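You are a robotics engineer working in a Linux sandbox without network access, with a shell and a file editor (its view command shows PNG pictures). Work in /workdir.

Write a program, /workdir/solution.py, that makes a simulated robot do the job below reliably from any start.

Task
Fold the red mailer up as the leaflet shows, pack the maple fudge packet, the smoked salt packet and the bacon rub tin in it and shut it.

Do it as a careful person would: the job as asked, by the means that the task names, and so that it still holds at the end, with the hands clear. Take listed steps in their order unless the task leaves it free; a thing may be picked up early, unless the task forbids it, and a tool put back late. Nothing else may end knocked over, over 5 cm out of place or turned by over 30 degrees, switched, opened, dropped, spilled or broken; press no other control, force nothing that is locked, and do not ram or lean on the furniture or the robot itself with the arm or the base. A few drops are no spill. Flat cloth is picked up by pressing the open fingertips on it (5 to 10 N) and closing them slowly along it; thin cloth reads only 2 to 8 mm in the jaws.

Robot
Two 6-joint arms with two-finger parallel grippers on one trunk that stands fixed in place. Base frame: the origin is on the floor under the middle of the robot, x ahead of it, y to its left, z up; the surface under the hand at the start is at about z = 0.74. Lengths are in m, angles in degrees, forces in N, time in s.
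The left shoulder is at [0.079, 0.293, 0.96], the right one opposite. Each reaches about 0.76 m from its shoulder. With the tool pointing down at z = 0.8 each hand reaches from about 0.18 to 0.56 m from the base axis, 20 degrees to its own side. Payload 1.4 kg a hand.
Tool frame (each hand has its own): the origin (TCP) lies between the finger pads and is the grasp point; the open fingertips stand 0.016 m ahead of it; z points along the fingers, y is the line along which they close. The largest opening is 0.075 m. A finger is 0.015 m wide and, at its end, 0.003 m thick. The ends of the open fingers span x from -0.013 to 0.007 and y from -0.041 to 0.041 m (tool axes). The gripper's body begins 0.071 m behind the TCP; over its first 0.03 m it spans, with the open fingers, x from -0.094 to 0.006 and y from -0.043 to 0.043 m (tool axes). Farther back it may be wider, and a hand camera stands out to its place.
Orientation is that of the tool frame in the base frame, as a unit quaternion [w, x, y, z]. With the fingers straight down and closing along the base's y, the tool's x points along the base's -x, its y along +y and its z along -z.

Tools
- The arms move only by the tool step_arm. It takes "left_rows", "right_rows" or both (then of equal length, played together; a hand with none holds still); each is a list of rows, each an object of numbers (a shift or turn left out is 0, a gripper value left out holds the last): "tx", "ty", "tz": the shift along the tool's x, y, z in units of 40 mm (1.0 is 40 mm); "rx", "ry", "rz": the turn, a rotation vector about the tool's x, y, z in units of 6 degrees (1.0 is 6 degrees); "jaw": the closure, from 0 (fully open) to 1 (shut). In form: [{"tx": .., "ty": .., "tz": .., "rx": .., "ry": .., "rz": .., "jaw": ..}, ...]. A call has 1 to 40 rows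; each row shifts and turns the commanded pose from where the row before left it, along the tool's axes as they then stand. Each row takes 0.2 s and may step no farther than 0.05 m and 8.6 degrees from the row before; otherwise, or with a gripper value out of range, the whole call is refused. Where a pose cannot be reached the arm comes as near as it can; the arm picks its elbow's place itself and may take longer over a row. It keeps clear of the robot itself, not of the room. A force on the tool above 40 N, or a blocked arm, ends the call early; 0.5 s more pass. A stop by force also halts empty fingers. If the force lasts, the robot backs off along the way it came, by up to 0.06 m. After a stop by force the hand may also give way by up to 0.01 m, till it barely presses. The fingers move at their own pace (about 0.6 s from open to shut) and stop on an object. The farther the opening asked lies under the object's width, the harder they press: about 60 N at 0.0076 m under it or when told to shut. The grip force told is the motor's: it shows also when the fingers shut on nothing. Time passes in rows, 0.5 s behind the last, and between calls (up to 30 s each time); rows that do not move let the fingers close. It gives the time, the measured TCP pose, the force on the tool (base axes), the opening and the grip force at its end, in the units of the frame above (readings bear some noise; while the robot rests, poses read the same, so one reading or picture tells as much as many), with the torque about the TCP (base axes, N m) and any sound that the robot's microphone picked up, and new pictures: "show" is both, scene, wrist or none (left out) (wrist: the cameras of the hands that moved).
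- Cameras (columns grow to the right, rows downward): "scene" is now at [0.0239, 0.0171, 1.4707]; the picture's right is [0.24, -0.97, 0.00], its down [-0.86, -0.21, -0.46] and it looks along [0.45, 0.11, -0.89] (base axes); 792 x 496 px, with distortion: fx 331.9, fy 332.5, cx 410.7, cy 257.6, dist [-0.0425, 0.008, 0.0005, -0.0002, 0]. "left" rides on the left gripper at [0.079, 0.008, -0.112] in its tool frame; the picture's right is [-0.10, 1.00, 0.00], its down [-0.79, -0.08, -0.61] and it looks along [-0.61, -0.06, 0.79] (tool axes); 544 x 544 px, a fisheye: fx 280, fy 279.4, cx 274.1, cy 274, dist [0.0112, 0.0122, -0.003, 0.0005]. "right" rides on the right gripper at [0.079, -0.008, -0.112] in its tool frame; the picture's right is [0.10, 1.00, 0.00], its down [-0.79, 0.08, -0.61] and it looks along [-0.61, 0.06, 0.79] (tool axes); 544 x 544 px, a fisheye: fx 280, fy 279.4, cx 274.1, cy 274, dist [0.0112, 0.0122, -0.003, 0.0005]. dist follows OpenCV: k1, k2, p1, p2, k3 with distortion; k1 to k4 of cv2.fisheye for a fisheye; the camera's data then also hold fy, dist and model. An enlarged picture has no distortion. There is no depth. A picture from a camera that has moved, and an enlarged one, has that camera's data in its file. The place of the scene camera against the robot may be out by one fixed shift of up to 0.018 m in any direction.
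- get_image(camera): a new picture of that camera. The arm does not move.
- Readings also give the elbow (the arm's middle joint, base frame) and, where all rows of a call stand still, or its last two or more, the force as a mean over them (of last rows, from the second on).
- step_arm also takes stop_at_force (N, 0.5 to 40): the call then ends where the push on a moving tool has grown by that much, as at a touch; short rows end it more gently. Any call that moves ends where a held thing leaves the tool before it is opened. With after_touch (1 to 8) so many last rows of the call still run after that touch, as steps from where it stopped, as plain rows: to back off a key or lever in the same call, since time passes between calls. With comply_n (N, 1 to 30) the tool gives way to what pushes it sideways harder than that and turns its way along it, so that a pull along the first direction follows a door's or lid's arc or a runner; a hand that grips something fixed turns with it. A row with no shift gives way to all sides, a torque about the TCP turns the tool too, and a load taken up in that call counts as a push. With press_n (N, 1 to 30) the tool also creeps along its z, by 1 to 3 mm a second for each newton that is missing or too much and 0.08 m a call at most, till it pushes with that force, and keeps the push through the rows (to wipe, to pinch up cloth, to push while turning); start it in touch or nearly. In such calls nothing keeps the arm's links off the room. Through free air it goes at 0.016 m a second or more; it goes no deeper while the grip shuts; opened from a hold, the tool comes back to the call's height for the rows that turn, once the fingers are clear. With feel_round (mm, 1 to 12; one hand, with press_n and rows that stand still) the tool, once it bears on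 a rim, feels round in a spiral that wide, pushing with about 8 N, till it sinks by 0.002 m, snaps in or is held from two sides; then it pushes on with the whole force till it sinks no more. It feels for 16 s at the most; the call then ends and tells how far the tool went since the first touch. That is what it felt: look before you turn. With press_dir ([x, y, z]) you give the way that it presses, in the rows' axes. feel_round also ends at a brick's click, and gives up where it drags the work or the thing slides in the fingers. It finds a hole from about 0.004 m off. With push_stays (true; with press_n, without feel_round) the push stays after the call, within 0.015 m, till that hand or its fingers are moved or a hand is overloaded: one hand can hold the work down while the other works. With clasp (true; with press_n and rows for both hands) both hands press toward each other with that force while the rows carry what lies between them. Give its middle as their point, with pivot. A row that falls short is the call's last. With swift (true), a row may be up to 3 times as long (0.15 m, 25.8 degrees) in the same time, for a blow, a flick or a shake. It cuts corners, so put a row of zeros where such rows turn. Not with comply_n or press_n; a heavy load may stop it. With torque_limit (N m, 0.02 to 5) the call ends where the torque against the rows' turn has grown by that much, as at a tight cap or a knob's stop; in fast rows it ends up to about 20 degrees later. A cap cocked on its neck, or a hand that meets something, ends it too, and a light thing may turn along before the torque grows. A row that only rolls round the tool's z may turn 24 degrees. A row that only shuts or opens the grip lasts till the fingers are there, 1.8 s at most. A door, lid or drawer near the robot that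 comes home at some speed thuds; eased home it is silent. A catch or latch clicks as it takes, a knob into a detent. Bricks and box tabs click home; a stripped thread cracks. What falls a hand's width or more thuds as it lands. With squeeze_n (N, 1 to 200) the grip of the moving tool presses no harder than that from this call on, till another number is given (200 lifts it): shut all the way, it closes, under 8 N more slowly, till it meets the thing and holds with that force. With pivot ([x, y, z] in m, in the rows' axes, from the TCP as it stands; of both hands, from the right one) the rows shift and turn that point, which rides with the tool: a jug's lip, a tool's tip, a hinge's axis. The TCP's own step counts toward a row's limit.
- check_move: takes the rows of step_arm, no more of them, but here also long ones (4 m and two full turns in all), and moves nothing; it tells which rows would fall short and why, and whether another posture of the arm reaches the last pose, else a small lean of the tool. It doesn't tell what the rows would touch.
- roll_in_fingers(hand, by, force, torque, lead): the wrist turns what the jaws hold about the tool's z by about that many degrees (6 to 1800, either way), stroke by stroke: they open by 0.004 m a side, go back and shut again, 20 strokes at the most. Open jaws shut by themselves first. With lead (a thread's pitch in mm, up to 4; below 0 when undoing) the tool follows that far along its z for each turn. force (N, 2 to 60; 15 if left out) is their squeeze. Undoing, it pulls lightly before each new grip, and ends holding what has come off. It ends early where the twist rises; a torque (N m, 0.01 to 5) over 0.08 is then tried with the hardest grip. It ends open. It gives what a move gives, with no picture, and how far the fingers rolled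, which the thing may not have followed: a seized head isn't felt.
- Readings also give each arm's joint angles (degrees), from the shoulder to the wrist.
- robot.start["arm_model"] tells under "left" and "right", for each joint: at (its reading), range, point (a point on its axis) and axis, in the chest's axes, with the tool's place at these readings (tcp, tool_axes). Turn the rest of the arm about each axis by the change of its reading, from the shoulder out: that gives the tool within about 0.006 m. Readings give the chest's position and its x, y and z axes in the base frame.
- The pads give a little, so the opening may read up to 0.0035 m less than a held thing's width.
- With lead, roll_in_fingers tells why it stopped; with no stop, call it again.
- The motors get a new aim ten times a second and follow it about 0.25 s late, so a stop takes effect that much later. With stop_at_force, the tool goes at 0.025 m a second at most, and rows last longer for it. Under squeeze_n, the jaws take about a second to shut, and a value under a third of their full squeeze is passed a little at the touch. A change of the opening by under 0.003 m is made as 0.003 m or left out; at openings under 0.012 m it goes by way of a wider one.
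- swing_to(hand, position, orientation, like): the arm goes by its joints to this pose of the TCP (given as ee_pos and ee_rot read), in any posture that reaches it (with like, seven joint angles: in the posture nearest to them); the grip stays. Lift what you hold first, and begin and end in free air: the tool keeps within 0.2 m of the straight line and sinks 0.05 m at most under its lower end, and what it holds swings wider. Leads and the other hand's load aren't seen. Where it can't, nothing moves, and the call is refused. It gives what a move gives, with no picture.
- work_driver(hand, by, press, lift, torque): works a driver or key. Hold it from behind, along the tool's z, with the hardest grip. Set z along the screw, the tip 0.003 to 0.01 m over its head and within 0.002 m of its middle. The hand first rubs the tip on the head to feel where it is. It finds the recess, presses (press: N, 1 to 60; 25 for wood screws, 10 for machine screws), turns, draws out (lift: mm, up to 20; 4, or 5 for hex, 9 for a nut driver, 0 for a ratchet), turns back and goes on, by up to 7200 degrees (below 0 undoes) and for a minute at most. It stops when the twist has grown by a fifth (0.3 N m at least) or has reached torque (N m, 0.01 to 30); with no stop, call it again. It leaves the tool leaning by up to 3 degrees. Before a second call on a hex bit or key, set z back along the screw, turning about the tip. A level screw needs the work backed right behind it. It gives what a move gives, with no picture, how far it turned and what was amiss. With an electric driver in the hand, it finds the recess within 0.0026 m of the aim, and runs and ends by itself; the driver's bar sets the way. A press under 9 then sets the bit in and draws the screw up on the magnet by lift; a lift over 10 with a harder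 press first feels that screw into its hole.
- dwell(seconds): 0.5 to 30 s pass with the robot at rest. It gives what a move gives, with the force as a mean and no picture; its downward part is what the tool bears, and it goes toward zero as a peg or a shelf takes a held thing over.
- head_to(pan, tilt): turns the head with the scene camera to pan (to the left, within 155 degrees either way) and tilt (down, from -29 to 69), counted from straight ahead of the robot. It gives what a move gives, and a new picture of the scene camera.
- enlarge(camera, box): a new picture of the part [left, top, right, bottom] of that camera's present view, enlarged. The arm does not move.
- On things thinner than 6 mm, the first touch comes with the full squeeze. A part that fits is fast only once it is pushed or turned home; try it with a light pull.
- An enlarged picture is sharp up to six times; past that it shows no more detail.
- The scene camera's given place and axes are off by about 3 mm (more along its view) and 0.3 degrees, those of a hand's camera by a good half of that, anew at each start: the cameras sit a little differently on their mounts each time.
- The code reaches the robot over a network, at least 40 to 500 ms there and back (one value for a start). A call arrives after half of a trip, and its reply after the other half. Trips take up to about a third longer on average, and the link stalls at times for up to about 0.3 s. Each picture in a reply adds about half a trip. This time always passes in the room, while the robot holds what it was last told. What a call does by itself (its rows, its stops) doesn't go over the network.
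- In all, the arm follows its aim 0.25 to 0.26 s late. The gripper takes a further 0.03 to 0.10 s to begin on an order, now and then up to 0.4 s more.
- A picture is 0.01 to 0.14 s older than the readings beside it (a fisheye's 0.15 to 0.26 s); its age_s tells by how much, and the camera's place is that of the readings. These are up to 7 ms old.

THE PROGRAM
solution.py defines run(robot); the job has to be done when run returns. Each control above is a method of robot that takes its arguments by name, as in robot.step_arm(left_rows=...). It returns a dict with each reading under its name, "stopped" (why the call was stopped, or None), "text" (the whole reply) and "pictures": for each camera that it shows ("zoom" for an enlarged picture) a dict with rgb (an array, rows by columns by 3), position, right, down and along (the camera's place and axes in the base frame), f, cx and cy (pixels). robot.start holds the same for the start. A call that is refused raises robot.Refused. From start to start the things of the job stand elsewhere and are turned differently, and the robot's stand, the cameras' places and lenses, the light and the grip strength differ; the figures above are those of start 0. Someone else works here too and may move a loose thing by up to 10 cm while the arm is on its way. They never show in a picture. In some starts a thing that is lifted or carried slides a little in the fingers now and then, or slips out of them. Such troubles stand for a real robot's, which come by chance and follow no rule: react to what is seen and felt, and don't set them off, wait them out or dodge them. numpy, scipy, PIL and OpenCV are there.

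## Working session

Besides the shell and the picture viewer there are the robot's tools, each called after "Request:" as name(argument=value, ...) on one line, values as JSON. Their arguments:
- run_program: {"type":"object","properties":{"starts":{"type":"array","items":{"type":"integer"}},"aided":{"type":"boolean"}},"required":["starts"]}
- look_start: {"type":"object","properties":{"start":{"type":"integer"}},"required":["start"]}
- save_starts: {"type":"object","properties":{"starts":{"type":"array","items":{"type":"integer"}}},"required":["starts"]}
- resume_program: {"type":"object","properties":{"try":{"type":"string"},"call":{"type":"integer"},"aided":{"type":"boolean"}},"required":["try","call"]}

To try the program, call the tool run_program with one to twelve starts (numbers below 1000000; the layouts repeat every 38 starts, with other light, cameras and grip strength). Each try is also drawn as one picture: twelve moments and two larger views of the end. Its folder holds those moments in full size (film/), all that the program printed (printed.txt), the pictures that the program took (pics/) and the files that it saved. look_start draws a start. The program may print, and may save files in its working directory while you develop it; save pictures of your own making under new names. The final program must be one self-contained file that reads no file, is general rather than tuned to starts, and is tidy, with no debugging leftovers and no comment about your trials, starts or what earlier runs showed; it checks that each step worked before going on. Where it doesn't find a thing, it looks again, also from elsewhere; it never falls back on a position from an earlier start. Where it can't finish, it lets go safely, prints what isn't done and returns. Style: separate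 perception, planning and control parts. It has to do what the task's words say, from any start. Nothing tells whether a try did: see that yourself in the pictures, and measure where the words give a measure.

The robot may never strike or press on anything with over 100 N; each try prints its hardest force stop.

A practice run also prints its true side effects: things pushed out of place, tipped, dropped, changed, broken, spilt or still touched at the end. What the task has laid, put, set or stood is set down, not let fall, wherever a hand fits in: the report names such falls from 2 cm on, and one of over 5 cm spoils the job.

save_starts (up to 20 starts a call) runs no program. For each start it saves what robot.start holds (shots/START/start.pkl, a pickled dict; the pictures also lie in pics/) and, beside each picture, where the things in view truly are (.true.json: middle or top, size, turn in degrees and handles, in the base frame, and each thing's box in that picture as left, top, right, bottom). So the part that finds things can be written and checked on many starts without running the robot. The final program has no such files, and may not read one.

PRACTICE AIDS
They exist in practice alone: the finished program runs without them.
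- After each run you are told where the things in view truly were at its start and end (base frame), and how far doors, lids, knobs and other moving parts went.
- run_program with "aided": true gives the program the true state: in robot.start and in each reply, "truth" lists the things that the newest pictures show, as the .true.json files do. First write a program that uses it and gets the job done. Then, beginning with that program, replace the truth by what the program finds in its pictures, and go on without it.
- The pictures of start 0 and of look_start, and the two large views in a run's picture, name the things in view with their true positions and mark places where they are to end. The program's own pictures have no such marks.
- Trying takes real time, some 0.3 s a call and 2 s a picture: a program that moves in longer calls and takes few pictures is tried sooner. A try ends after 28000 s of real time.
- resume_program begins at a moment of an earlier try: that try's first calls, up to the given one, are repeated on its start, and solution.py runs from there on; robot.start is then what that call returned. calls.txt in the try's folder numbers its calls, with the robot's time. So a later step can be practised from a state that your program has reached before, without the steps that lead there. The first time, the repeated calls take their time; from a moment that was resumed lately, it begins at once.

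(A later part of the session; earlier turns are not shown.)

```bash
cd /workdir/dev && cat src/60_job.py
```

```text
# ==========================================================================================
# The job
# ==========================================================================================

class Job:
    """The steps of the job. Each is checked in a picture, and tried again till it has worked."""

    MAIN_GRIP = FrontGrip(RIGHT, 32, 32, RIGHT, 24)
    HOLDING_GRIPS = {side: FrontGrip(side, side * 50, 32, side) for side in (LEFT, RIGHT)}

    def __init__(self, robot):
        self.robot, self.body = robot, Body(robot)
        self.sight = Sight(robot, self.body.arms)
        self.hands, self.tracker = Hands(self.body, self.sight), self.sight.tracker
        self.packed = set()

    def steps(self):
        """The steps in the leaflet's order, each as its name, its method and that method's arguments."""
        return [("find the mailer", self.survey),
                ("raise the front wall", self.fold_front_wall),
                ("raise the back wall", self.fold_back_wall),
                ("turn the left ears in", self.fold_ears, LEFT),
                ("turn the right ears in", self.fold_ears, RIGHT),
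                ("roll the right side over", self.fold_side, RIGHT),
                ("roll the left side over", self.fold_side, LEFT),
                ("pack the packets and the tin", self.pack),
                ("turn the lid's wings in", self.fold_wings),
                ("bend the tuck flap", self.fold_tuck),
                ("shut the lid", self.shut)]

    def take(self, step, *arguments):
        """Take a step. If it is upset between its own tries, begin it once more."""
        try:
            step(*arguments)
        except Setback:
            self.hands.back_off()
            step(*arguments)

    def angle(self, crease):
        return self.tracker.angles[crease]

    def measured(self, crease, *others):
        self.sight.measure(crease, *others)
        return self.angle(crease)

    def achieve(self, aim, done, act, tries=4):
        """Act till `done` tells that the aim is reached."""
        for attempt in range(tries + 1):
            try:
                if done():
                    return
                if attempt < tries:
                    self.say(aim)  #dev
                    act()
            except Setback as setback:
                print(f"While trying to {aim}: {setback}")
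                self.hands.back_off()
        raise Failure(f"could not {aim}")

    # ---------------------------------------------------------------- looking round

    def survey(self):
        for side in (LEFT, RIGHT):
            self.body.travel(SIDE_NAME[side], [Hands.resting_way(side)])
        for pan in (0, 25, -25):
            self.robot.head_to(pan=pan, tilt=62)
            if self.sight.find_mailer(anywhere=True):
                return self.sight.map_table()
        raise Failure("the mailer was not found")

    def find_items(self, items):
        """Look for the items from the head, and for any that is missing from the hands."""
        hands, sight = self.hands, self.sight
        hands.stand_by(*(side for side in (LEFT, RIGHT) if side != hands.holder))
        picture = sight.picture("scene")
        missing = [item for item in items if not sight.find_item(item, picture)]
        for (x, y), side in itertools.product(((330, 380), (440, 200)), (LEFT, RIGHT)):
            if missing:
                hands.let_go()
                lookout = Pose((x, -side * y, 220), turn(Z, -90) @ stance(side, 0, 15, -90))
                hands.travel(side, Way(lookout, width=OPEN), WORLD)
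                picture = sight.picture(SIDE_NAME[side])
                missing = [item for item in missing if not sight.find_item(item, picture)]
                hands.stand_by(side)
        if missing:
            raise Setback(f"the {missing[0].name} was not found")

    # ---------------------------------------------------------------- moving things about

    def move_aside(self, item, zone):
        """Put an item down outside the zone, where it is easy to take."""
        hands, here = self.hands, self.sight.items[item]
        hands.let_go()
        plan = parking(hands.room(item), self.sight, item, zone)
        if plan is None:
            shift = parking_spots(self.sight, item, zone, LEFT if here.p[1] > 0 else RIGHT)[0] - here.p
            return hands.drag(item, shift * 90 / max(norm(shift), 90))
        grasp, place = plan
        self.say(f"park {item.name} {here.p} {here.yaw:.0f} -> {place.p} {place.yaw:.0f}")  #dev
        hands.pick_up(item, grasp)
        hands.set_down(item, grasp, place, 40, 24)

    def clear(self, zone):
        """Take the items out of a zone."""
        distances, loose = BENCH.distances(BENCH.mask(zone)), [item for item in ITEMS if item not in self.packed]

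        def in_the_way():
            places = self.sight.items
            return [item for item in loose if distances[BENCH.cells(places[item](item.outline))].min() < 14]

        def is_clear():
            self.find_items(loose)
            return not in_the_way()

        self.achieve("clear the table", is_clear, lambda: self.move_aside(in_the_way()[0], zone), 9)

    def flat_place(self):
        return working_place(self.sight.table, -112, FLAT_ZONE)

    def box_place(self):
        return working_place(self.sight.table, -90, BOX_ZONE)

    def make_room(self, goal):
        """Clear the items off the mailer's way to a place."""
        zone = swept(self.tracker, route(self.sight.table, self.tracker.place, goal))
        zone += map(self.box_place(), BOX_ZONE)
        if self.angle("back wall") < 60:
            zone += map(self.flat_place(), FLAT_ZONE)
        self.clear(zone)

    def shift_mailer(self, goal, last_grip):
        """Slide the mailer by its front wall to a place. It ends held with the last grip."""
        hands = self.hands
        for _ in range(6):
            self.make_room(goal)
            grip, places = farthest_carry(self.body.arms, route(self.sight.table, self.tracker.place, goal), last_grip)
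            hands.pinch(grip)
            if norm(self.tracker.place.p - places[0].p) < 30:
                ways = [slack(grip.pinch(90), 6 * Z).seen_from(place) for place in places]
                self.tracker.expect_place(places[len(places) // 2], 40, 15)
                hands.move(grip.side, ways + [grip.pinch(90).seen_from(places[-1])], WORLD, step=16, swing=4, rest=2)
                hands.check_pinch(grip.side, "front wall")
                self.tracker.expect_place(places[-1], 6, 3)
                self.say(f"carried {grip.side} {grip.x} {len(places)} to {places[-1].p} {places[-1].yaw:.0f}")  #dev
                if grip is last_grip and norm(places[-1].twist_to(goal)) < 1e-3:
                    return self.sight.measure()
            hands.let_go()
            self.sight.measure("front wall")
        raise Setback("the mailer could not be brought to its place")

    # ---------------------------------------------------------------- front and back wall

    def bite(self, grip):
        """Close the fingers across the low front wall and roll it up."""
        hands, side, first, roll = self.hands, grip.side, max(self.angle("front wall"), 0), 28
        span, (down, forward, squeeze) = 66 * cos(first), (24, 7, 12) if first < 9 else (19, 5, 18)
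        slow_roll = [1, *steps(2, 4, 0.5), 5, 6, 7, 8, 10, 12, 15, 19, 23, roll]
        climb = grip.climb(first, roll, 14) if first > 5 else []
        try:
            hands.move(side, [slack(grip.bite(0), 6 * Z), grip.bite(0), grip.bite(0, OPEN, down, 0, -2),
                              grip.bite(0, OPEN, down, forward / 2, -2)], step=8, rest=2)
            hands.move(side, [grip.bite(0, span + 2, down, forward, -1, span - 8)], rest=4, squeeze_n=squeeze)
            self.say(f"   bitten {hands.arm(side).width - span:.1f} lag {hands.lag(side)} {np.degrees(self.tracker.place.R.T @ hands.arm(side).goal.twist_to(hands.arm(side).pose)[3:])[0]:.1f}")  #dev
            hands.move(side, [grip.bite(angle, span, down, forward * (1 - angle / 40), min(5.5, 2 * angle))
                              for angle in slow_roll])
            self.note(f"rolled {hands.arm(side).width - span:.1f} {np.degrees(self.tracker.place.R.T @ hands.arm(side).goal.twist_to(hands.arm(side).pose)[3:])}")  #dev
            if climb:
                hands.move(side, climb, rest=2, squeeze_n=200)
            self.body.wait(3)
            release = [slack(way, width=min(way.width + 30, OPEN)) for way in climb[::-2]]
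            release += [grip.bite(angle, width=OPEN) for angle in (24, 12)]
        except Blocked:
            release = [Way(self.tracker.place.inverse() @ hands.arm(side).goal, width=OPEN)]
        hands.move(side, release + [grip.bite(2, width=OPEN)], step=20, rest=0, squeeze_n=200)
        self.tracker.expect_angle("front wall", float(np.interp(first, [0, 10, 21], [10, 25, 62])), 9)
        self.tracker.expect_place(self.tracker.place @ Pose((12 if climb else 4) * Y), 14, 3)

    def raise_front_wall(self):
        """Work the flat front wall up with one hand, in bites that each take a deeper hold of it."""
        hands, arms, goal = self.hands, self.body.arms, self.flat_place()
        self.make_room(goal)
        grip, ease = biting_grip(arms, self.tracker.place, front_grips())
        self.say(f"bite grip {grip.side} {grip.x} ease {ease:.0f} R{np.round(grip.R[:, 0] * 10)}")  #dev
        shift = goal(BLANK_MIDDLE.p) - self.tracker.place(BLANK_MIDDLE.p)
        if ease < 9 and norm(shift) > 25:
            return hands.drag(None, 55 * unit(shift))
        side, origin = grip.side, self.tracker.place.p
        hands.come_to(side, slack(grip.bite(0), 90 * Z, OPEN))
        for _ in range(5):
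            hands.move(side, [slack(grip.bite(0), (25 + self.angle("front wall") / 2) * Z, OPEN)], rest=2)
            seen = self.sight.look(SIDE_NAME[side], "front wall")
            self.say(f"bite {self.angle('front wall'):.1f} {changes(self)}")  #dev
            if (not seen or self.angle("front wall") > 45 or norm(self.tracker.place.p - origin) > 45
                    or biting_grip(arms, self.tracker.place, [grip])[1] < min(4, ease - 3)):
                break
            self.bite(grip)
        hands.withdraw(side, 50 * Z)
        hands.stand_by(side)

    def crease_front_wall(self):
        """Bend the front wall well past upright, so that it stays up."""
        grip = self.MAIN_GRIP
        self.hands.move(RIGHT, [grip.pinch(angle, 6) for angle in steps(90, 146, 8)], rest=2)
        self.note("overbent")  #dev
        self.body.wait(8)
        self.hands.move(RIGHT, [grip.pinch(angle, 3) for angle in (130, 115, 100, 90)], swing=7, rest=2)
        self.sight.measure()

    def start_back_wall(self):
        """Tip the bottom up by the front wall, while the other hand holds the back wall down."""
        hands, grip = self.hands, self.MAIN_GRIP
        self.shift_mailer(self.flat_place(), grip)
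        self.crease_front_wall()
        hands.press(LEFT, (-66, 74), stance(LEFT, 30, 0, 0), 19)

        def tipped(angle, lift):
            way = grip.pinch(90 - angle / 6, -lift)
            return way.seen_from(Pose.hinged(PANELS["back wall"].hinge, -X, angle))

        hands.move(RIGHT, [tipped(angle, 3) for angle in steps(0, 34, 6)], rest=2)
        self.note("tipped")  #dev
        self.body.wait(6)
        hands.move(RIGHT, [tipped(angle, 0) for angle in (24, 12)], rest=0)
        hands.withdraw(LEFT, 50 * Z, 60 * Z - 50 * X)
        self.tracker.expect_angle("back wall", 9, 5)
        self.tracker.tipped = True
        hands.let_go()
        hands.stand_by(LEFT)

    def lift_back_wall(self):
        """Wedge a finger under the lid's wing and lift it, while the other hand holds the bottom."""
        hands, name, last = self.hands, "right lid wing", 80
        hands.press(LEFT, (-45, -4), stance(LEFT, 15, 15, 0), 18)
        self.sight.measure()
        wing = np.clip(self.angle(name), 0, 20)

        def way(angle):
            R = stance(RIGHT, *between({13: (54, 0, -90), 30: (58, -5, -90), 60: (58, -20, -90)}, angle))
            angles = {"back wall": angle, name: 20 + 0.7 * wing}
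            return push(name, angles, (112 - 0.9 * wing, 186), R, crease="back wall")

        floor = standing_on(vec(118 - 0.5 * wing, 188, 1), way(0).pose.R)
        hands.come_to(RIGHT, Way(floor.shifted(50 * X + 50 * Z), width=0))
        hands.move(RIGHT, [Way(floor.shifted(45 * X + 10 * Z)), Way(floor.shifted(35 * X + 2 * Z)), Way(floor, -2 * X)]
                   + [way(angle) for angle in steps(13, last, 7)], step=9, rest=2)
        self.note("lifted")  #dev
        self.body.wait(6)
        hands.move(RIGHT, [slack(way(angle)) for angle in steps(last, 42, 15)], step=16, rest=0)
        hands.withdraw(RIGHT, 50 * X, 80 * Z + 20 * X)
        hands.withdraw(LEFT, 80 * Z, 40 * Z - 80 * X)
        self.tracker.expect_angle("back wall", 42, 8)
        self.tracker.expect_angle(name, wing + 10, 6)
        hands.stand_by(RIGHT, LEFT)

    def crease_back_wall(self):
        """Push the lid over till the back wall is well past upright, while the other hand holds a side."""
        hands, last = self.hands, 156
        hands.press(LEFT, (-200, 10), stance(LEFT, 20, 15, -70), 22)

        def way(angle):
            x, y, *lean = between({70: (64, 250, 55, 0), 86: (45, 245, 45, -10), 100: (25, 206, 35, -15),
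                                   118: (25, 172, 25, -15), 130: (25, 135, 20, -12), 140: (25, 108, 20, -10)}, angle)
            name = "tuck flap" if y > 229 else "lid" if y > 119 else "back wall"
            return push(name, {"back wall": angle}, (x, y), stance(RIGHT, *lean, -90), crease="back wall")

        first = self.angle("back wall")
        begin = slack(way(first), -14 * unit(way(first).force), 0)
        hands.travel(RIGHT, slack(begin, 50 * X + 10 * Z))
        hands.move(RIGHT, [begin] + [way(angle) for angle in steps(first, last, 4)], step=12, rest=2)
        self.note("pushed")  #dev
        self.body.wait(8)
        hands.move(RIGHT, [slack(way(angle)) for angle in steps(last, 78, 12)], step=18, rest=0)
        hands.withdraw(RIGHT, 50 * Z + 30 * X)
        hands.withdraw(LEFT, 90 * Z)
        for name, angle in (("back wall", 86), ("front wall", 75), ("lid", 5),
                            ("left back ear", -12), ("right back ear", -12)):
            self.tracker.expect_angle(name, angle, 7)
        hands.stand_by(RIGHT, LEFT)

    def fold_front_wall(self):
        self.achieve("raise the front wall", lambda: self.measured("front wall") > 42, self.raise_front_wall, 10)

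    def fold_back_wall(self):
        def act():
            angle = self.angle("back wall")
            step = self.start_back_wall if angle < 5 else self.lift_back_wall if angle < 30 else self.crease_back_wall
            step()

        def is_up():
            unsure = ["front wall"] if self.angle("back wall") < 5 else []
            return self.measured("back wall", *unsure) > 74
< truncated lines 293-399 >
... rest=2)
        hands.move(side, [slack(floor, side * 42 * X + 10 * Z), slack(floor, side * 28 * X), floor], step=9)
        hands.move(-side, [grip.pinch(86), grip.pinch(86, 15)], step=8)
        self.note("wedged")  #dev
        hands.move(side, [outer_wall_way(side, angle) for angle in steps(14, 90, 8)], rest=2)
        self.note("outer up")  #dev

    def roll_side(self, side):
        """Raise a side, from flat or from where it has sprung back to, and roll it over the ears."""
        hands, (outer, roll) = self.hands, self.side_angles(side)
        self.hold_for(side)
        if roll < 40:
            self.raise_outer_wall(side)
            ways = [roll_way(side, 90, angle) for angle in steps(0, 100, 10)]
        elif roll < 95:
            first = roll_way(side, outer, roll)
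            hands.come_to(side, slack(first, 70 * Z + side * 20 * X))
            ways = [slack(first, -12 * unit(first.force))]
            ways += [roll_way(side, *stage) for stage in np.linspace((outer, roll, 0), (90, 100, 0.7), 6)]
        else:
            first = righting_way(side, min(outer, 70), 0)
            hands.come_to(side, slack(first, -70 * first.pose.R[:, 2]))
            ways = [righting_way(side, *stage) for stage in np.linspace((min(outer, 70), 0), (90, 1), 6)]
            ways += [righting_way(side, 90, 1, 147)]
        self.expect_side(side, 50, 100, 20)
        hands.move(side, ways, step=9)
        self.note("half rolled")  #dev
        hands.check_lag(side, 26)
        hands.move(side, [roll_way(side, 90, angle) for angle in (115, 130, 145, 160, 175)], step=7, rest=2)
        self.note("rolled")  #dev

    def squeeze_wall(self, side, heard):
        """Squeeze a rolled wall flat and bear down on it, twisting so that the pads slip and the tabs sink in."""
        hands = self.hands
        hands.move(side, [squeezing_way(side, 0)], rest=5, squeeze_n=10)
        hands.let_go()
        self.note(f"held {hands.arm(side).width:.1f}")  #dev
        hands.move(side, [squeezing_way(side, 0)], rest=6, squeeze_n=32)
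        self.note(f"pinched {hands.arm(side).width:.1f}")  #dev
        if not 6.5 < hands.arm(side).width < 12:
            raise Setback("the wall is not rolled round the ears")
        height = 18
        for _ in range(5):
            hands.move(side, [squeezing_way(side, 0, height, 24, twist) for twist in (-8, 10)], rest=1, squeeze_n=9)
            height -= hands.lag(side)[2]
            self.note(f"stroked {hands.arm(side).width:.1f} z{height:.0f} {hands.arm(side).sensed_force}")  #dev
            if self.body.clicks >= heard or height < 2:
                break
        self.leave_wall(side, max(height, 0) + 5)

    def leave_wall(self, side, height):
        """Let go of a rolled wall. The other hand holds the bottom, as a wall that springs open clings to the hand."""
        hands = self.hands
        self.expect_side(side, 90, 180, 6)
        for wall in ("front", "back"):
            self.tracker.expect_angle(part(side, f"{wall} ear"), 90, 2)
        hands.move(side, [squeezing_way(side, 0, height)], rest=1)
        hands.press(-side, (-side * 35, -4), stance(-side, 15, 15, 0), 8)
        self.note("bottom held")  #dev
        hands.move(side, [squeezing_way(side, 44, height)], rest=1, squeeze_n=200)
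        hands.withdraw(side, 85 * Z - 35 * Y)
        hands.withdraw(-side, 85 * Z - 15 * Y)
        hands.stand_by(-side)
        self.expect_side(side, 90, 180, 6)

    def seat_tabs(self, side, heard):
        """Press on the top of a rolled wall till the count of clicks is reached."""
        hands = self.hands
        hands.let_go()
        hands.come_to(side, slack(seating_way(side, 0, 0), 45 * Z))
        for y in (0, -24, 24):
            touch = seating_way(side, y, 0)
            hands.move(side, [slack(touch, 10 * Z), touch, seating_way(side, y, 22)], step=10, rest=3)
            self.note(f"pressed {y} {self.body.clicks - heard}")  #dev
            hands.move(side, [touch, slack(touch, 12 * Z)], rest=0)
            if self.body.clicks >= heard:
                break
        hands.withdraw(side, 40 * Z)

    def fold_side(self, side):
        """Fold a side till both its tabs have clicked, or till it stays down under repeated pressing."""
        hands, heard, pressings = self.hands, self.body.clicks + 2, 0
        self.achieve("straighten the lid", lambda: self.lid_clears(side), lambda: self.straighten_lid(side), 3)

        def is_rolled():
            hands.stand_by(side)
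            self.sight.measure(part(side, "outer wall"), part(side, "inner wall"))
            outer, roll = self.side_angles(side)
            return outer > 80 and roll > 160

        def act():
            nonlocal pressings
            if is_rolled():
                hands.let_go()
                hands.come_to(side, slack(squeezing_way(side, 44), 85 * Z - 35 * Y))
                hands.move(side, [squeezing_way(side, 44)], rest=2)
            else:
                pressings = 0
                self.roll_side(side)
            self.squeeze_wall(side, heard)
            if self.body.clicks >= heard or is_rolled():
                self.seat_tabs(side, heard)
                pressings += 1
            hands.stand_by(side)

        def is_seated():
            return self.body.clicks >= heard or pressings >= 3 and is_rolled()

        self.achieve(f"fold the {SIDE_NAME[side]} side", is_seated, act, 7)
        self.expect_side(side, 90, 180, 2)

    # ---------------------------------------------------------------- packing

    def lies_in_mailer(self, item):
        """Whether an item lies inside, clear of where the lid's wings and the tuck flap come down."""
        x, y, _ = self.tracker.place.inverse()(self.sight.items[item](item.outline)).T
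        return np.abs(x).max() < 90 and y.min() > -53 and y.max() < 66

    def put_in(self, item):
        hands, box = self.hands, self.tracker.place
        here, room, spot = self.sight.items[item], hands.room(item), SLOTS[item]
        eases = {grasp: min(room.grasp_ease(grasp, here), hands.arm(grasp.side).ease(
            [grasp.way().seen_from(box @ packing_place(item, grasp, spot))])) for grasp in packing_grasps(item)}
        grasp = max(eases, key=eases.get)
        if eases[grasp] < 3:
            return self.move_aside(item, [box(rectangle(-170, 170, -130, 130))])
        hands.pick_up(item, grasp)
        place = packing_place(item, grasp, spot)
        hands.travel(grasp.side, slack(grasp.way().seen_from(place), 84 * Z), held=item)
        self.sight.look(SIDE_NAME[grasp.side])
        hands.set_down(item, grasp, self.tracker.place @ place, 84, 8)
        hands.stand_by(grasp.side)

    def pack(self):
        def is_in(item):
            self.sight.measure()
            if not (item in self.sight.items and self.lies_in_mailer(item)
                    and self.sight.check_item(item, self.sight.mailer_picture())):
                self.find_items([item])
            self.item_note(item)  #dev
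            return self.lies_in_mailer(item)

        for item in SLOTS:
            self.achieve(f"pack the {item.name}", lambda: is_in(item), lambda: self.put_in(item), 7)
            self.packed.add(item)

    # ---------------------------------------------------------------- the lid

    def swing_wing(self, side):
        hands, name, last = self.hands, part(side, "lid wing"), 160
        self.hold_for(side, 15)

        def way(angle):
            return wing_way(side, self.tracker.angles, angle)

        def clear_of_wing(angle):
            return slack(way(angle), -14 * unit(way(angle).force), 0)

        first = self.angle(name)
        hands.come_to(side, slack(clear_of_wing(first), side * 45 * X))
        middle = max(first + 10, 70)
        hands.move(side, [clear_of_wing(first)] + [way(angle) for angle in steps(first, middle, 10)], step=10, rest=2)
        self.note(f"{name} half")  #dev
        hands.check_lag(side, 30)
        hands.move(side, [way(angle) for angle in steps(middle, last, 10)], step=10, rest=2)
        self.note(f"{name} pushed from {first:.0f}")  #dev
        self.body.wait(4)
        rest = 0.6 * last
        hands.move(side, [slack(way(angle)) for angle in steps(last, rest - 15, 20)], step=16, rest=0)
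        hands.withdraw(side, side * 45 * X + 20 * Z)
        self.tracker.expect_angle(name, rest, 8)
        self.tracker.expect_angle("lid", self.angle("lid"), 4)
        hands.stand_by(side)

    def bend_tuck(self, side):
        hands, name, last = self.hands, "tuck flap", 84
        self.hold_down(-side)
        first = self.angle("lid"), self.angle(name)
        stages = {0: first, 1: (min(first[0], -6), last), 2: (min(first[0], -3), 0.55 * last)}

        def angles(at):
            return {**self.tracker.angles, **dict(zip(("lid", name), between(stages, at)))}

        hands.come_to(side, lid_pinch(side, name, angles(0), 50, 70))
        hands.move(side, [lid_pinch(side, name, angles(0), 50, back) for back in (35, 0)], rest=2)
        hands.move(side, [lid_pinch(side, name, angles(0), 0)], rest=3)
        hands.check_pinch(side, name)
        self.note("tuck pinched")  #dev
        hands.move(side, [bending_way(side, name, angles(at), min(1, 3 * at)) for at in steps(0, 1, 0.1)], rest=2)
        self.note("tuck bent")  #dev
        self.body.wait(5)
        hands.move(side, [bending_way(side, name, angles(at), 2 - at) for at in steps(1, 2, 0.34)]
                   + [lid_pinch(side, name, angles(2), 30)], rest=1)
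        hands.move(side, [lid_pinch(side, name, angles(2), back=60)], step=16, rest=0)
        self.tracker.expect_angle("lid", stages[2][0], 6)
        self.tracker.expect_angle(name, stages[2][1], 8)
        hands.stand_by(side)

    def draw_tuck_in(self, side):
        """Bend the tuck flap in with one finger, so that its corner with the lid comes into the open hand."""
        hands, at_rest = self.hands, self.tracker.angles
        lid, tuck = at_rest["lid"], at_rest["tuck flap"]
        stages = [stage for stage in ((20, 75, 38), (32, 96, 38)) if stage[0] > lid and stage[1] > tuck]
        stages = [(lid, tuck, 44)] + stages + [(39, 115, 38)]
        ways = [tucking_way(side, at_rest, *between(dict(enumerate(stages)), at))
                for at in steps(0, len(stages) - 1, 0.125)]
        behind = vec(0, cos(lid + tuck), sin(lid + tuck))
        hands.come_to(side, slack(ways[0], 15 * behind + 12 * Z + side * 110 * X))
        hands.move(side, [slack(ways[0], 12 * behind), ways[0]], step=10, rest=0)
        hands.move(side, ways, step=8, rest=2)
        self.note("tucked")  #dev

    def grip_corner(self, side):
        """Close the hand on the corner of lid and tuck flap. Tell the opening and the depth that hold it.

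        The flap has to be bent enough to pass the front wall, but has to keep the spring that holds the lid shut.
        """
        angles = self.tracker.angles

        def bend_with(*grips):
            self.hands.move(side, [corner_way(side, angles, 39, *grip) for grip in grips], step=4, rest=4, squeeze_n=200)
            self.tracker.expect_angle("lid", 45, 8)
            self.tracker.expect_angle("tuck flap", 112, 15)
            self.note(f"corner {self.hands.arm(side).width:.1f} {grips[-1][1]:.0f}")  #dev
            seen = self.sight.look(SIDE_NAME[-side], "lid", "tuck flap")
            self.say(f"   seen {seen} {self.angle('back wall'):.0f} {self.angle('lid'):.0f} {self.angle('tuck flap'):.0f}")  #dev
            return self.angle("tuck flap")

        depth = np.interp(bend_with((42, 33)), [112, 132], [33, 22])
        for before, width, enough in ((42, 33, 110), (33, 27, 108), (27, 21, 104)):
            if bend_with((before, depth), (width, depth)) > enough:
                return width, depth
        raise Setback("the tuck flap does not bend far enough")

    def lower_lid(self, side):
        """Lead the tuck flap in behind the front wall, and leave one finger on the lid."""
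        hands = self.hands
        self.hold_down(-side)
        self.draw_tuck_in(side)
        grip, angles = self.grip_corner(side), {**self.tracker.angles, "back wall": 90}
        hands.move(side, [corner_way(side, angles, lid, *grip) for lid in steps(39, 69, 4)], step=8, rest=2)
        self.note("carried")  #dev
        self.tracker.expect_angle("lid", 82, 6)
        self.tracker.expect_angle("tuck flap", 97, 6)
        hands.check_lag(side, 32)
        hands.move(side, [lid_way(side, 73, 1.2)], step=5, rest=2)
        self.note("released")  #dev
        hands.check_lag(side, 32)

    def press_lid(self, side):
        hands = self.hands
        ways = [lid_way(side, lid, 1.5) for lid in steps(73, 90, 3)]
        hands.move(side, ways + [lid_way(side, 90, 2.5)], step=8, rest=2)
        self.note("down")  #dev
        self.body.wait(15)
        for name in ("lid", "tuck flap"):
            self.tracker.expect_angle(name, 90, 3)
        hands.withdraw(side, 60 * Z)
        hands.stand_by(side)

    def fold_wings(self):
        for side in (LEFT, RIGHT):
            name = part(side, "lid wing")
            self.achieve(f"turn the {name} in", lambda: self.measured(name) > 88, lambda: self.swing_wing(side))

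    def fold_tuck(self):
        def is_bent():
            self.sight.measure("lid", "tuck flap")
            return self.angle("tuck flap") > 28

        self.achieve("bend the tuck flap", is_bent, lambda: self.bend_tuck(RIGHT))

    def measure_lid(self):
        """Measure the lid from the side, once it has come forward."""
        hands = self.hands
        hands.let_go()
        hands.travel(LEFT, slack(wall_top_way(LEFT), 60 * Z + LEFT * 50 * X))
        for guess in ((self.angle("lid"), self.angle("tuck flap")), (22, 75), (55, 45)):
            for name, angle in zip(("lid", "tuck flap"), guess):
                self.tracker.expect_angle(name, angle, 5)
            if self.sight.look("left", "lid", "tuck flap"):
                self.say(f"side view {self.angle('back wall'):.0f} {self.angle('lid'):.0f} {self.angle('tuck flap'):.0f} {changes(self)}")  #dev
                return
        raise Setback("the lid is not to be seen")

    def shut(self):
        """Shut the lid and press it twice, which takes the spring out of its crease."""
        hands, pressings = self.hands, 0

        def is_tucked(gap):
            return self.angle("back wall") + self.angle("lid") > 180 - gap and self.angle("tuck flap") > 80

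        def is_shut():
            if self.angle("lid") > 20:
                self.measure_lid()
            return pressings >= 2 and is_tucked(6)

        def act():
            nonlocal pressings
            if is_tucked(14):
                hands.stand_by(LEFT)
                hands.come_to(RIGHT, slack(lid_way(RIGHT, 73, 0), 40 * Z))
            else:
                pressings = 0
                self.lower_lid(RIGHT)
            self.press_lid(RIGHT)
            pressings += 1

        self.achieve("shut the lid", is_shut, act, 6)
        hands.stand_by(LEFT, RIGHT)
```

```bash
cd /workdir/dev && cat j6.py && cat src/50_hands.py
```

```text
import sys; sys.argv=['x']
exec(open('mock.py').read())
from scipy.optimize import fsolve
A={**{c:0 for c in CREASES},'back wall':90}
def state(width,depth,dy,dz):
    P=corner_way(RIGHT,A,39,width,depth).pose.shifted(vec(0,dy,dz))
    s=np.sign(P.R[1,1]); far=P(vec(0,s*width/2,0)); near=P(vec(0,-s*width/2,0))
    def f(v):
        m=fold({**A,'lid':v[0],'tuck flap':v[1]}); return [m['lid'].inverse()(far)[2],m['tuck flap'].inverse()(near)[2]]
    v=fsolve(f,[45,115]); m=fold({**A,'lid':v[0],'tuck flap':v[1]})
    return v[0],v[1],m['tuck flap'].inverse()(near)[1]-PANELS['tuck flap'].hinge[1]
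for dy,dz in ((-15,5),(-15,-2),(-10,0),(-10,-6),(-8,3),(0,0),(0,-8),(10,3),(10,-8)):
    a=state(42,33,dy,dz); d=np.interp(a[1],[112,132],[33,22]); print((dy,dz),vec(*a),round(d),[vec(*state(w,d,dy,dz)) for w in (33,27)])
# clearance of the hand that holds the bottom
J=Job(Mock('0')); J.survey(); t=J.tracker; t.expect_place(Pose.flat(400,0,-90),1,1); h=J.hands
for c in CREASES: t.expect_angle(c,0 if 'lid' in c or 'tuck' in c else 90,1)
J.sight.items={}
for side in (RIGHT,LEFT):
  for dx,dy in ((0,0),(-20,20),(20,-20)):
    t.expect_place(Pose.flat(400+dx,dy,-90),1,1)
    a,b=h.arm(side),h.arm(-side); a.q=a.solve(squeezing_way(side,44,5).seen_from(t.place).pose)[0]; a.width=44
    out=[]
    for z in (75,30,0):
        w=Way(standing_on(vec(-side*35,-4,CARD+z),stance(-side,15,15,0)),-8*Z,0).seen_from(t.place); q=b.solve(w.pose)[0]
        c,r=b.spheres(q,0); c2,r2=a.spheres(); R=h.room(); d=R.points.query(c)[0]-r
        out.append((round(b.ease([w])),round((np.linalg.norm(c[:,None]-c2,axis=2)-r2-r[:,None]).min()),round(d[c[:,2]>25].min())))
    print(side,dx,dy,out)
# ==========================================================================================
# Control: what the hands can do
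# ==========================================================================================

class Hands:
    """Moves the hands, by default in the mailer's frame, and holds the mailer with one of them."""

    def __init__(self, body, sight):
        self.body, self.sight, self.tracker = body, sight, sight.tracker
        self.holder, self.grip = None, None

    def arm(self, side):
        return self.body.arms[SIDE_NAME[side]]

    def room(self, held=None):
        return Room(self.sight, self.body.arms, held)

    def move(self, side, ways, frame=None, **pace):
        frame = frame or self.tracker.place
        self.body.move(SIDE_NAME[side], [way.seen_from(frame) for way in ways], **pace)

    def lag(self, side):
        """How far a hand stays behind the end of its last way, in the mailer's frame."""
        arm = self.arm(side)
        return self.tracker.place.R.T @ (arm.goal.p - arm.pose.p)

    def check_lag(self, side, most):
        if norm(self.lag(side)) > most:
            raise Setback("the card does not give way as it should")

    def travel(self, side, way, frame=None, held=None):
        """Take a hand through free air to a way."""
        way = way.seen_from(frame or self.tracker.place)
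        self.body.travel(SIDE_NAME[side], self.room(held).journey(self.arm(side), way))

    def come_to(self, side, way):
        """Take a hand to a way in free air, and there correct its place by its own camera."""
        for _ in range(3):
            before = self.tracker.place
            self.travel(side, way)
            self.sight.look(SIDE_NAME[side])
            if norm(self.tracker.place.p - before.p) < 30:
                return

    @staticmethod
    def resting_way(side):
        """Where a hand leaves the view of the table free, in the world's frame."""
        return Way(Pose((290, -side * 400, 210), turn(Z, -90) @ stance(side, 10, 0, -60)))

    def stand_by(self, *sides):
        for side in sides:
            if norm(self.arm(side).goal.p - self.resting_way(side).pose.p) > 40:
                self.travel(side, self.resting_way(side), WORLD)

    def withdraw(self, side, *shifts, width=None, frame=None):
        """Ease off and leave along these shifts."""
        here = Way((frame or self.tracker.place).inverse() @ self.arm(side).goal)
        ways = [slack(here, width=width)] + [slack(here, shift) for shift in np.cumsum(shifts, 0)]
        self.move(side, ways, frame, step=18, rest=0)

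    def back_off(self):
        """After a mishap, open both hands and draw them out along their fingers."""
        for side in sorted((LEFT, RIGHT), key=lambda side: side == self.holder):
            arm = self.arm(side)
            try:
                if norm(arm.goal.p - self.resting_way(side).pose.p) > 40:
                    width = min(arm.width + 30, OPEN) if arm.width > 1 else None
                    backward = -arm.goal.R[:, 2]
                    self.withdraw(side, 35 * backward, 45 * unit(Z + backward), width=width, frame=WORLD)
                    self.stand_by(side)
            except Blocked:
                continue
        self.holder = self.grip = None

    def press(self, side, spot, R, force):
        """Hold the flat card down with the fingertips."""
        touch = Way(standing_on(vec(*spot, CARD), R), width=0)
        self.come_to(side, slack(touch, 75 * Z))
        self.move(side, [slack(touch, 8 * Z), touch, Way(touch.pose, -force * Z)], step=10)
        self.tracker.tipped = False

    def drag(self, item, shift):
        """Slide an item, or without one the flat mailer, with a fingertip by a shift in the world's frame."""
        def top():
            return self.sight.items[item](Item.HEIGHT * Z) if item else self.tracker.place(BLANK_MIDDLE(CARD * Z))

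        point = top()
        tip, ease = easiest(self.body.arms, fingertips(),
                            lambda tip: [tip.way(at) for at in (point, point + 45 * Z, point + shift)])
        if ease < -5:
            raise Setback("no hand reaches that far")
        side, force = tip.side, 2.5 * unit(shift) - 5 * Z
        self.stand_by(-side)
        self.travel(side, tip.way(point + 60 * Z), WORLD)
        if item:
            self.look_at(item, side)
        else:
            self.sight.look(SIDE_NAME[side])
        point = top()
        self.move(side, [tip.way(point + 8 * Z), tip.way(point), tip.way(point, -5 * Z), tip.way(point, force),
                         tip.way(point + shift, force), tip.way(point + shift, -5 * Z)], WORLD, step=8)
        self.withdraw(side, 50 * Z, frame=WORLD)
        self.stand_by(side)

    def check_pinch(self, side, name):
        if not 1 < self.arm(side).width < 7:
            raise Setback(f"the {name} is not between the fingers")

    def pinch(self, grip, down=0.0):
        """Hold the mailer by its front wall."""
        side = grip.side
        if self.grip != grip:
            self.let_go()
            self.stand_by(-side)
            slant = -31 * cos(min(self.tracker.angles["front wall"], 90)) * Y
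            self.come_to(side, slack(grip.pinch(90, height=95), slant, 72))
            self.holder, self.grip = side, grip
            self.move(side, [slack(grip.pinch(90, height=height), slant) for height in (70, grip.height)], rest=2)
            self.move(side, [grip.pinch(90, width=0)], rest=3, squeeze_n=200)
            self.check_pinch(side, "front wall")
            self.tracker.expect_angle("front wall", 89, 2)
        if down:
            self.move(side, [grip.pinch(88, down)], rest=2)

    def hold_down(self, side):
        """Hold the mailer with the fingertips on the top of a rolled wall."""
        hold = wall_top_way(side)
        self.let_go()
        self.come_to(side, slack(hold, 35 * Z + side * 30 * X))
        self.holder = side
        self.move(side, [slack(hold, 12 * Z + side * 5 * X), slack(hold), hold], step=8, rest=2)
        print('   hold_down', self.lag(side))  #dev
        self.check_lag(side, 20)

    def let_go(self):
        """Take the hand that holds the mailer off it, and aside."""
        side = self.holder
        if self.grip:
            self.move(side, [self.grip.pinch(90), self.grip.pinch(90, width=50)], rest=1)
        if side:
            self.withdraw(side, (75 if self.grip else 50) * Z)
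            self.holder = self.grip = None
            self.stand_by(side)

    def look_at(self, item, side):
        """Correct an item's place by the camera of a hand that is above it."""
        picture = self.sight.picture(SIDE_NAME[side])
        if not (self.sight.check_item(item, picture) or self.sight.find_item(item, picture)):
            raise Setback(f"the {item.name} is not where it was")

    def pick_up(self, item, grasp):
        """Take an item off the table, after a look at it from right above."""
        sight, side = self.sight, grasp.side
        for _ in range(3):
            before = sight.items[item]
            self.travel(side, grasp.way(55, OPEN), before)
            self.look_at(item, side)
            place = sight.items[item] = item.nearest_alike(sight.items[item], before)
            if norm(place.p - before.p) < 20 and abs(wrap(place.yaw - before.yaw)) < 15:
                break
            if self.room(item).grasp_ease(grasp, place) < -2:
                raise Setback(f"the {item.name} has been moved")
        self.move(side, [grasp.way(height, min(item.width + 28, OPEN)) for height in (35, 0)], place, step=10, rest=2)
        self.move(side, [grasp.way(0, 0)], place, rest=5, squeeze_n=15)
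        self.check_hold(side, item)
        self.move(side, [grasp.way(40)], place, step=10)
        self.check_hold(side, item)

    def check_hold(self, side, item):
        if abs(self.arm(side).width + 1.5 - item.width) > 4.5:
            raise Setback(f"the {item.name} is not in the fingers")

    def set_down(self, item, grasp, place, height, play):
        """Carry the item to above a place, let it down there, and open the fingers by some play."""
        side, touch = grasp.side, grasp.way().seen_from(place)
        self.travel(side, slack(touch, height * Z), WORLD, item)
        self.check_hold(side, item)
        self.move(side, [slack(touch, 8 * Z), Way(touch.pose, -2 * Z)], WORLD, step=10, rest=2)
        self.move(side, [Way(touch.pose, width=self.arm(side).width + play)], WORLD, rest=2, squeeze_n=200)
        self.sight.items[item] = Pose((*place.p[:2], 0), turn(Z, place.yaw))
        self.withdraw(side, 30 * unit(Z - touch.pose.R[:, 2]), (height - 25) * Z, frame=WORLD)
```

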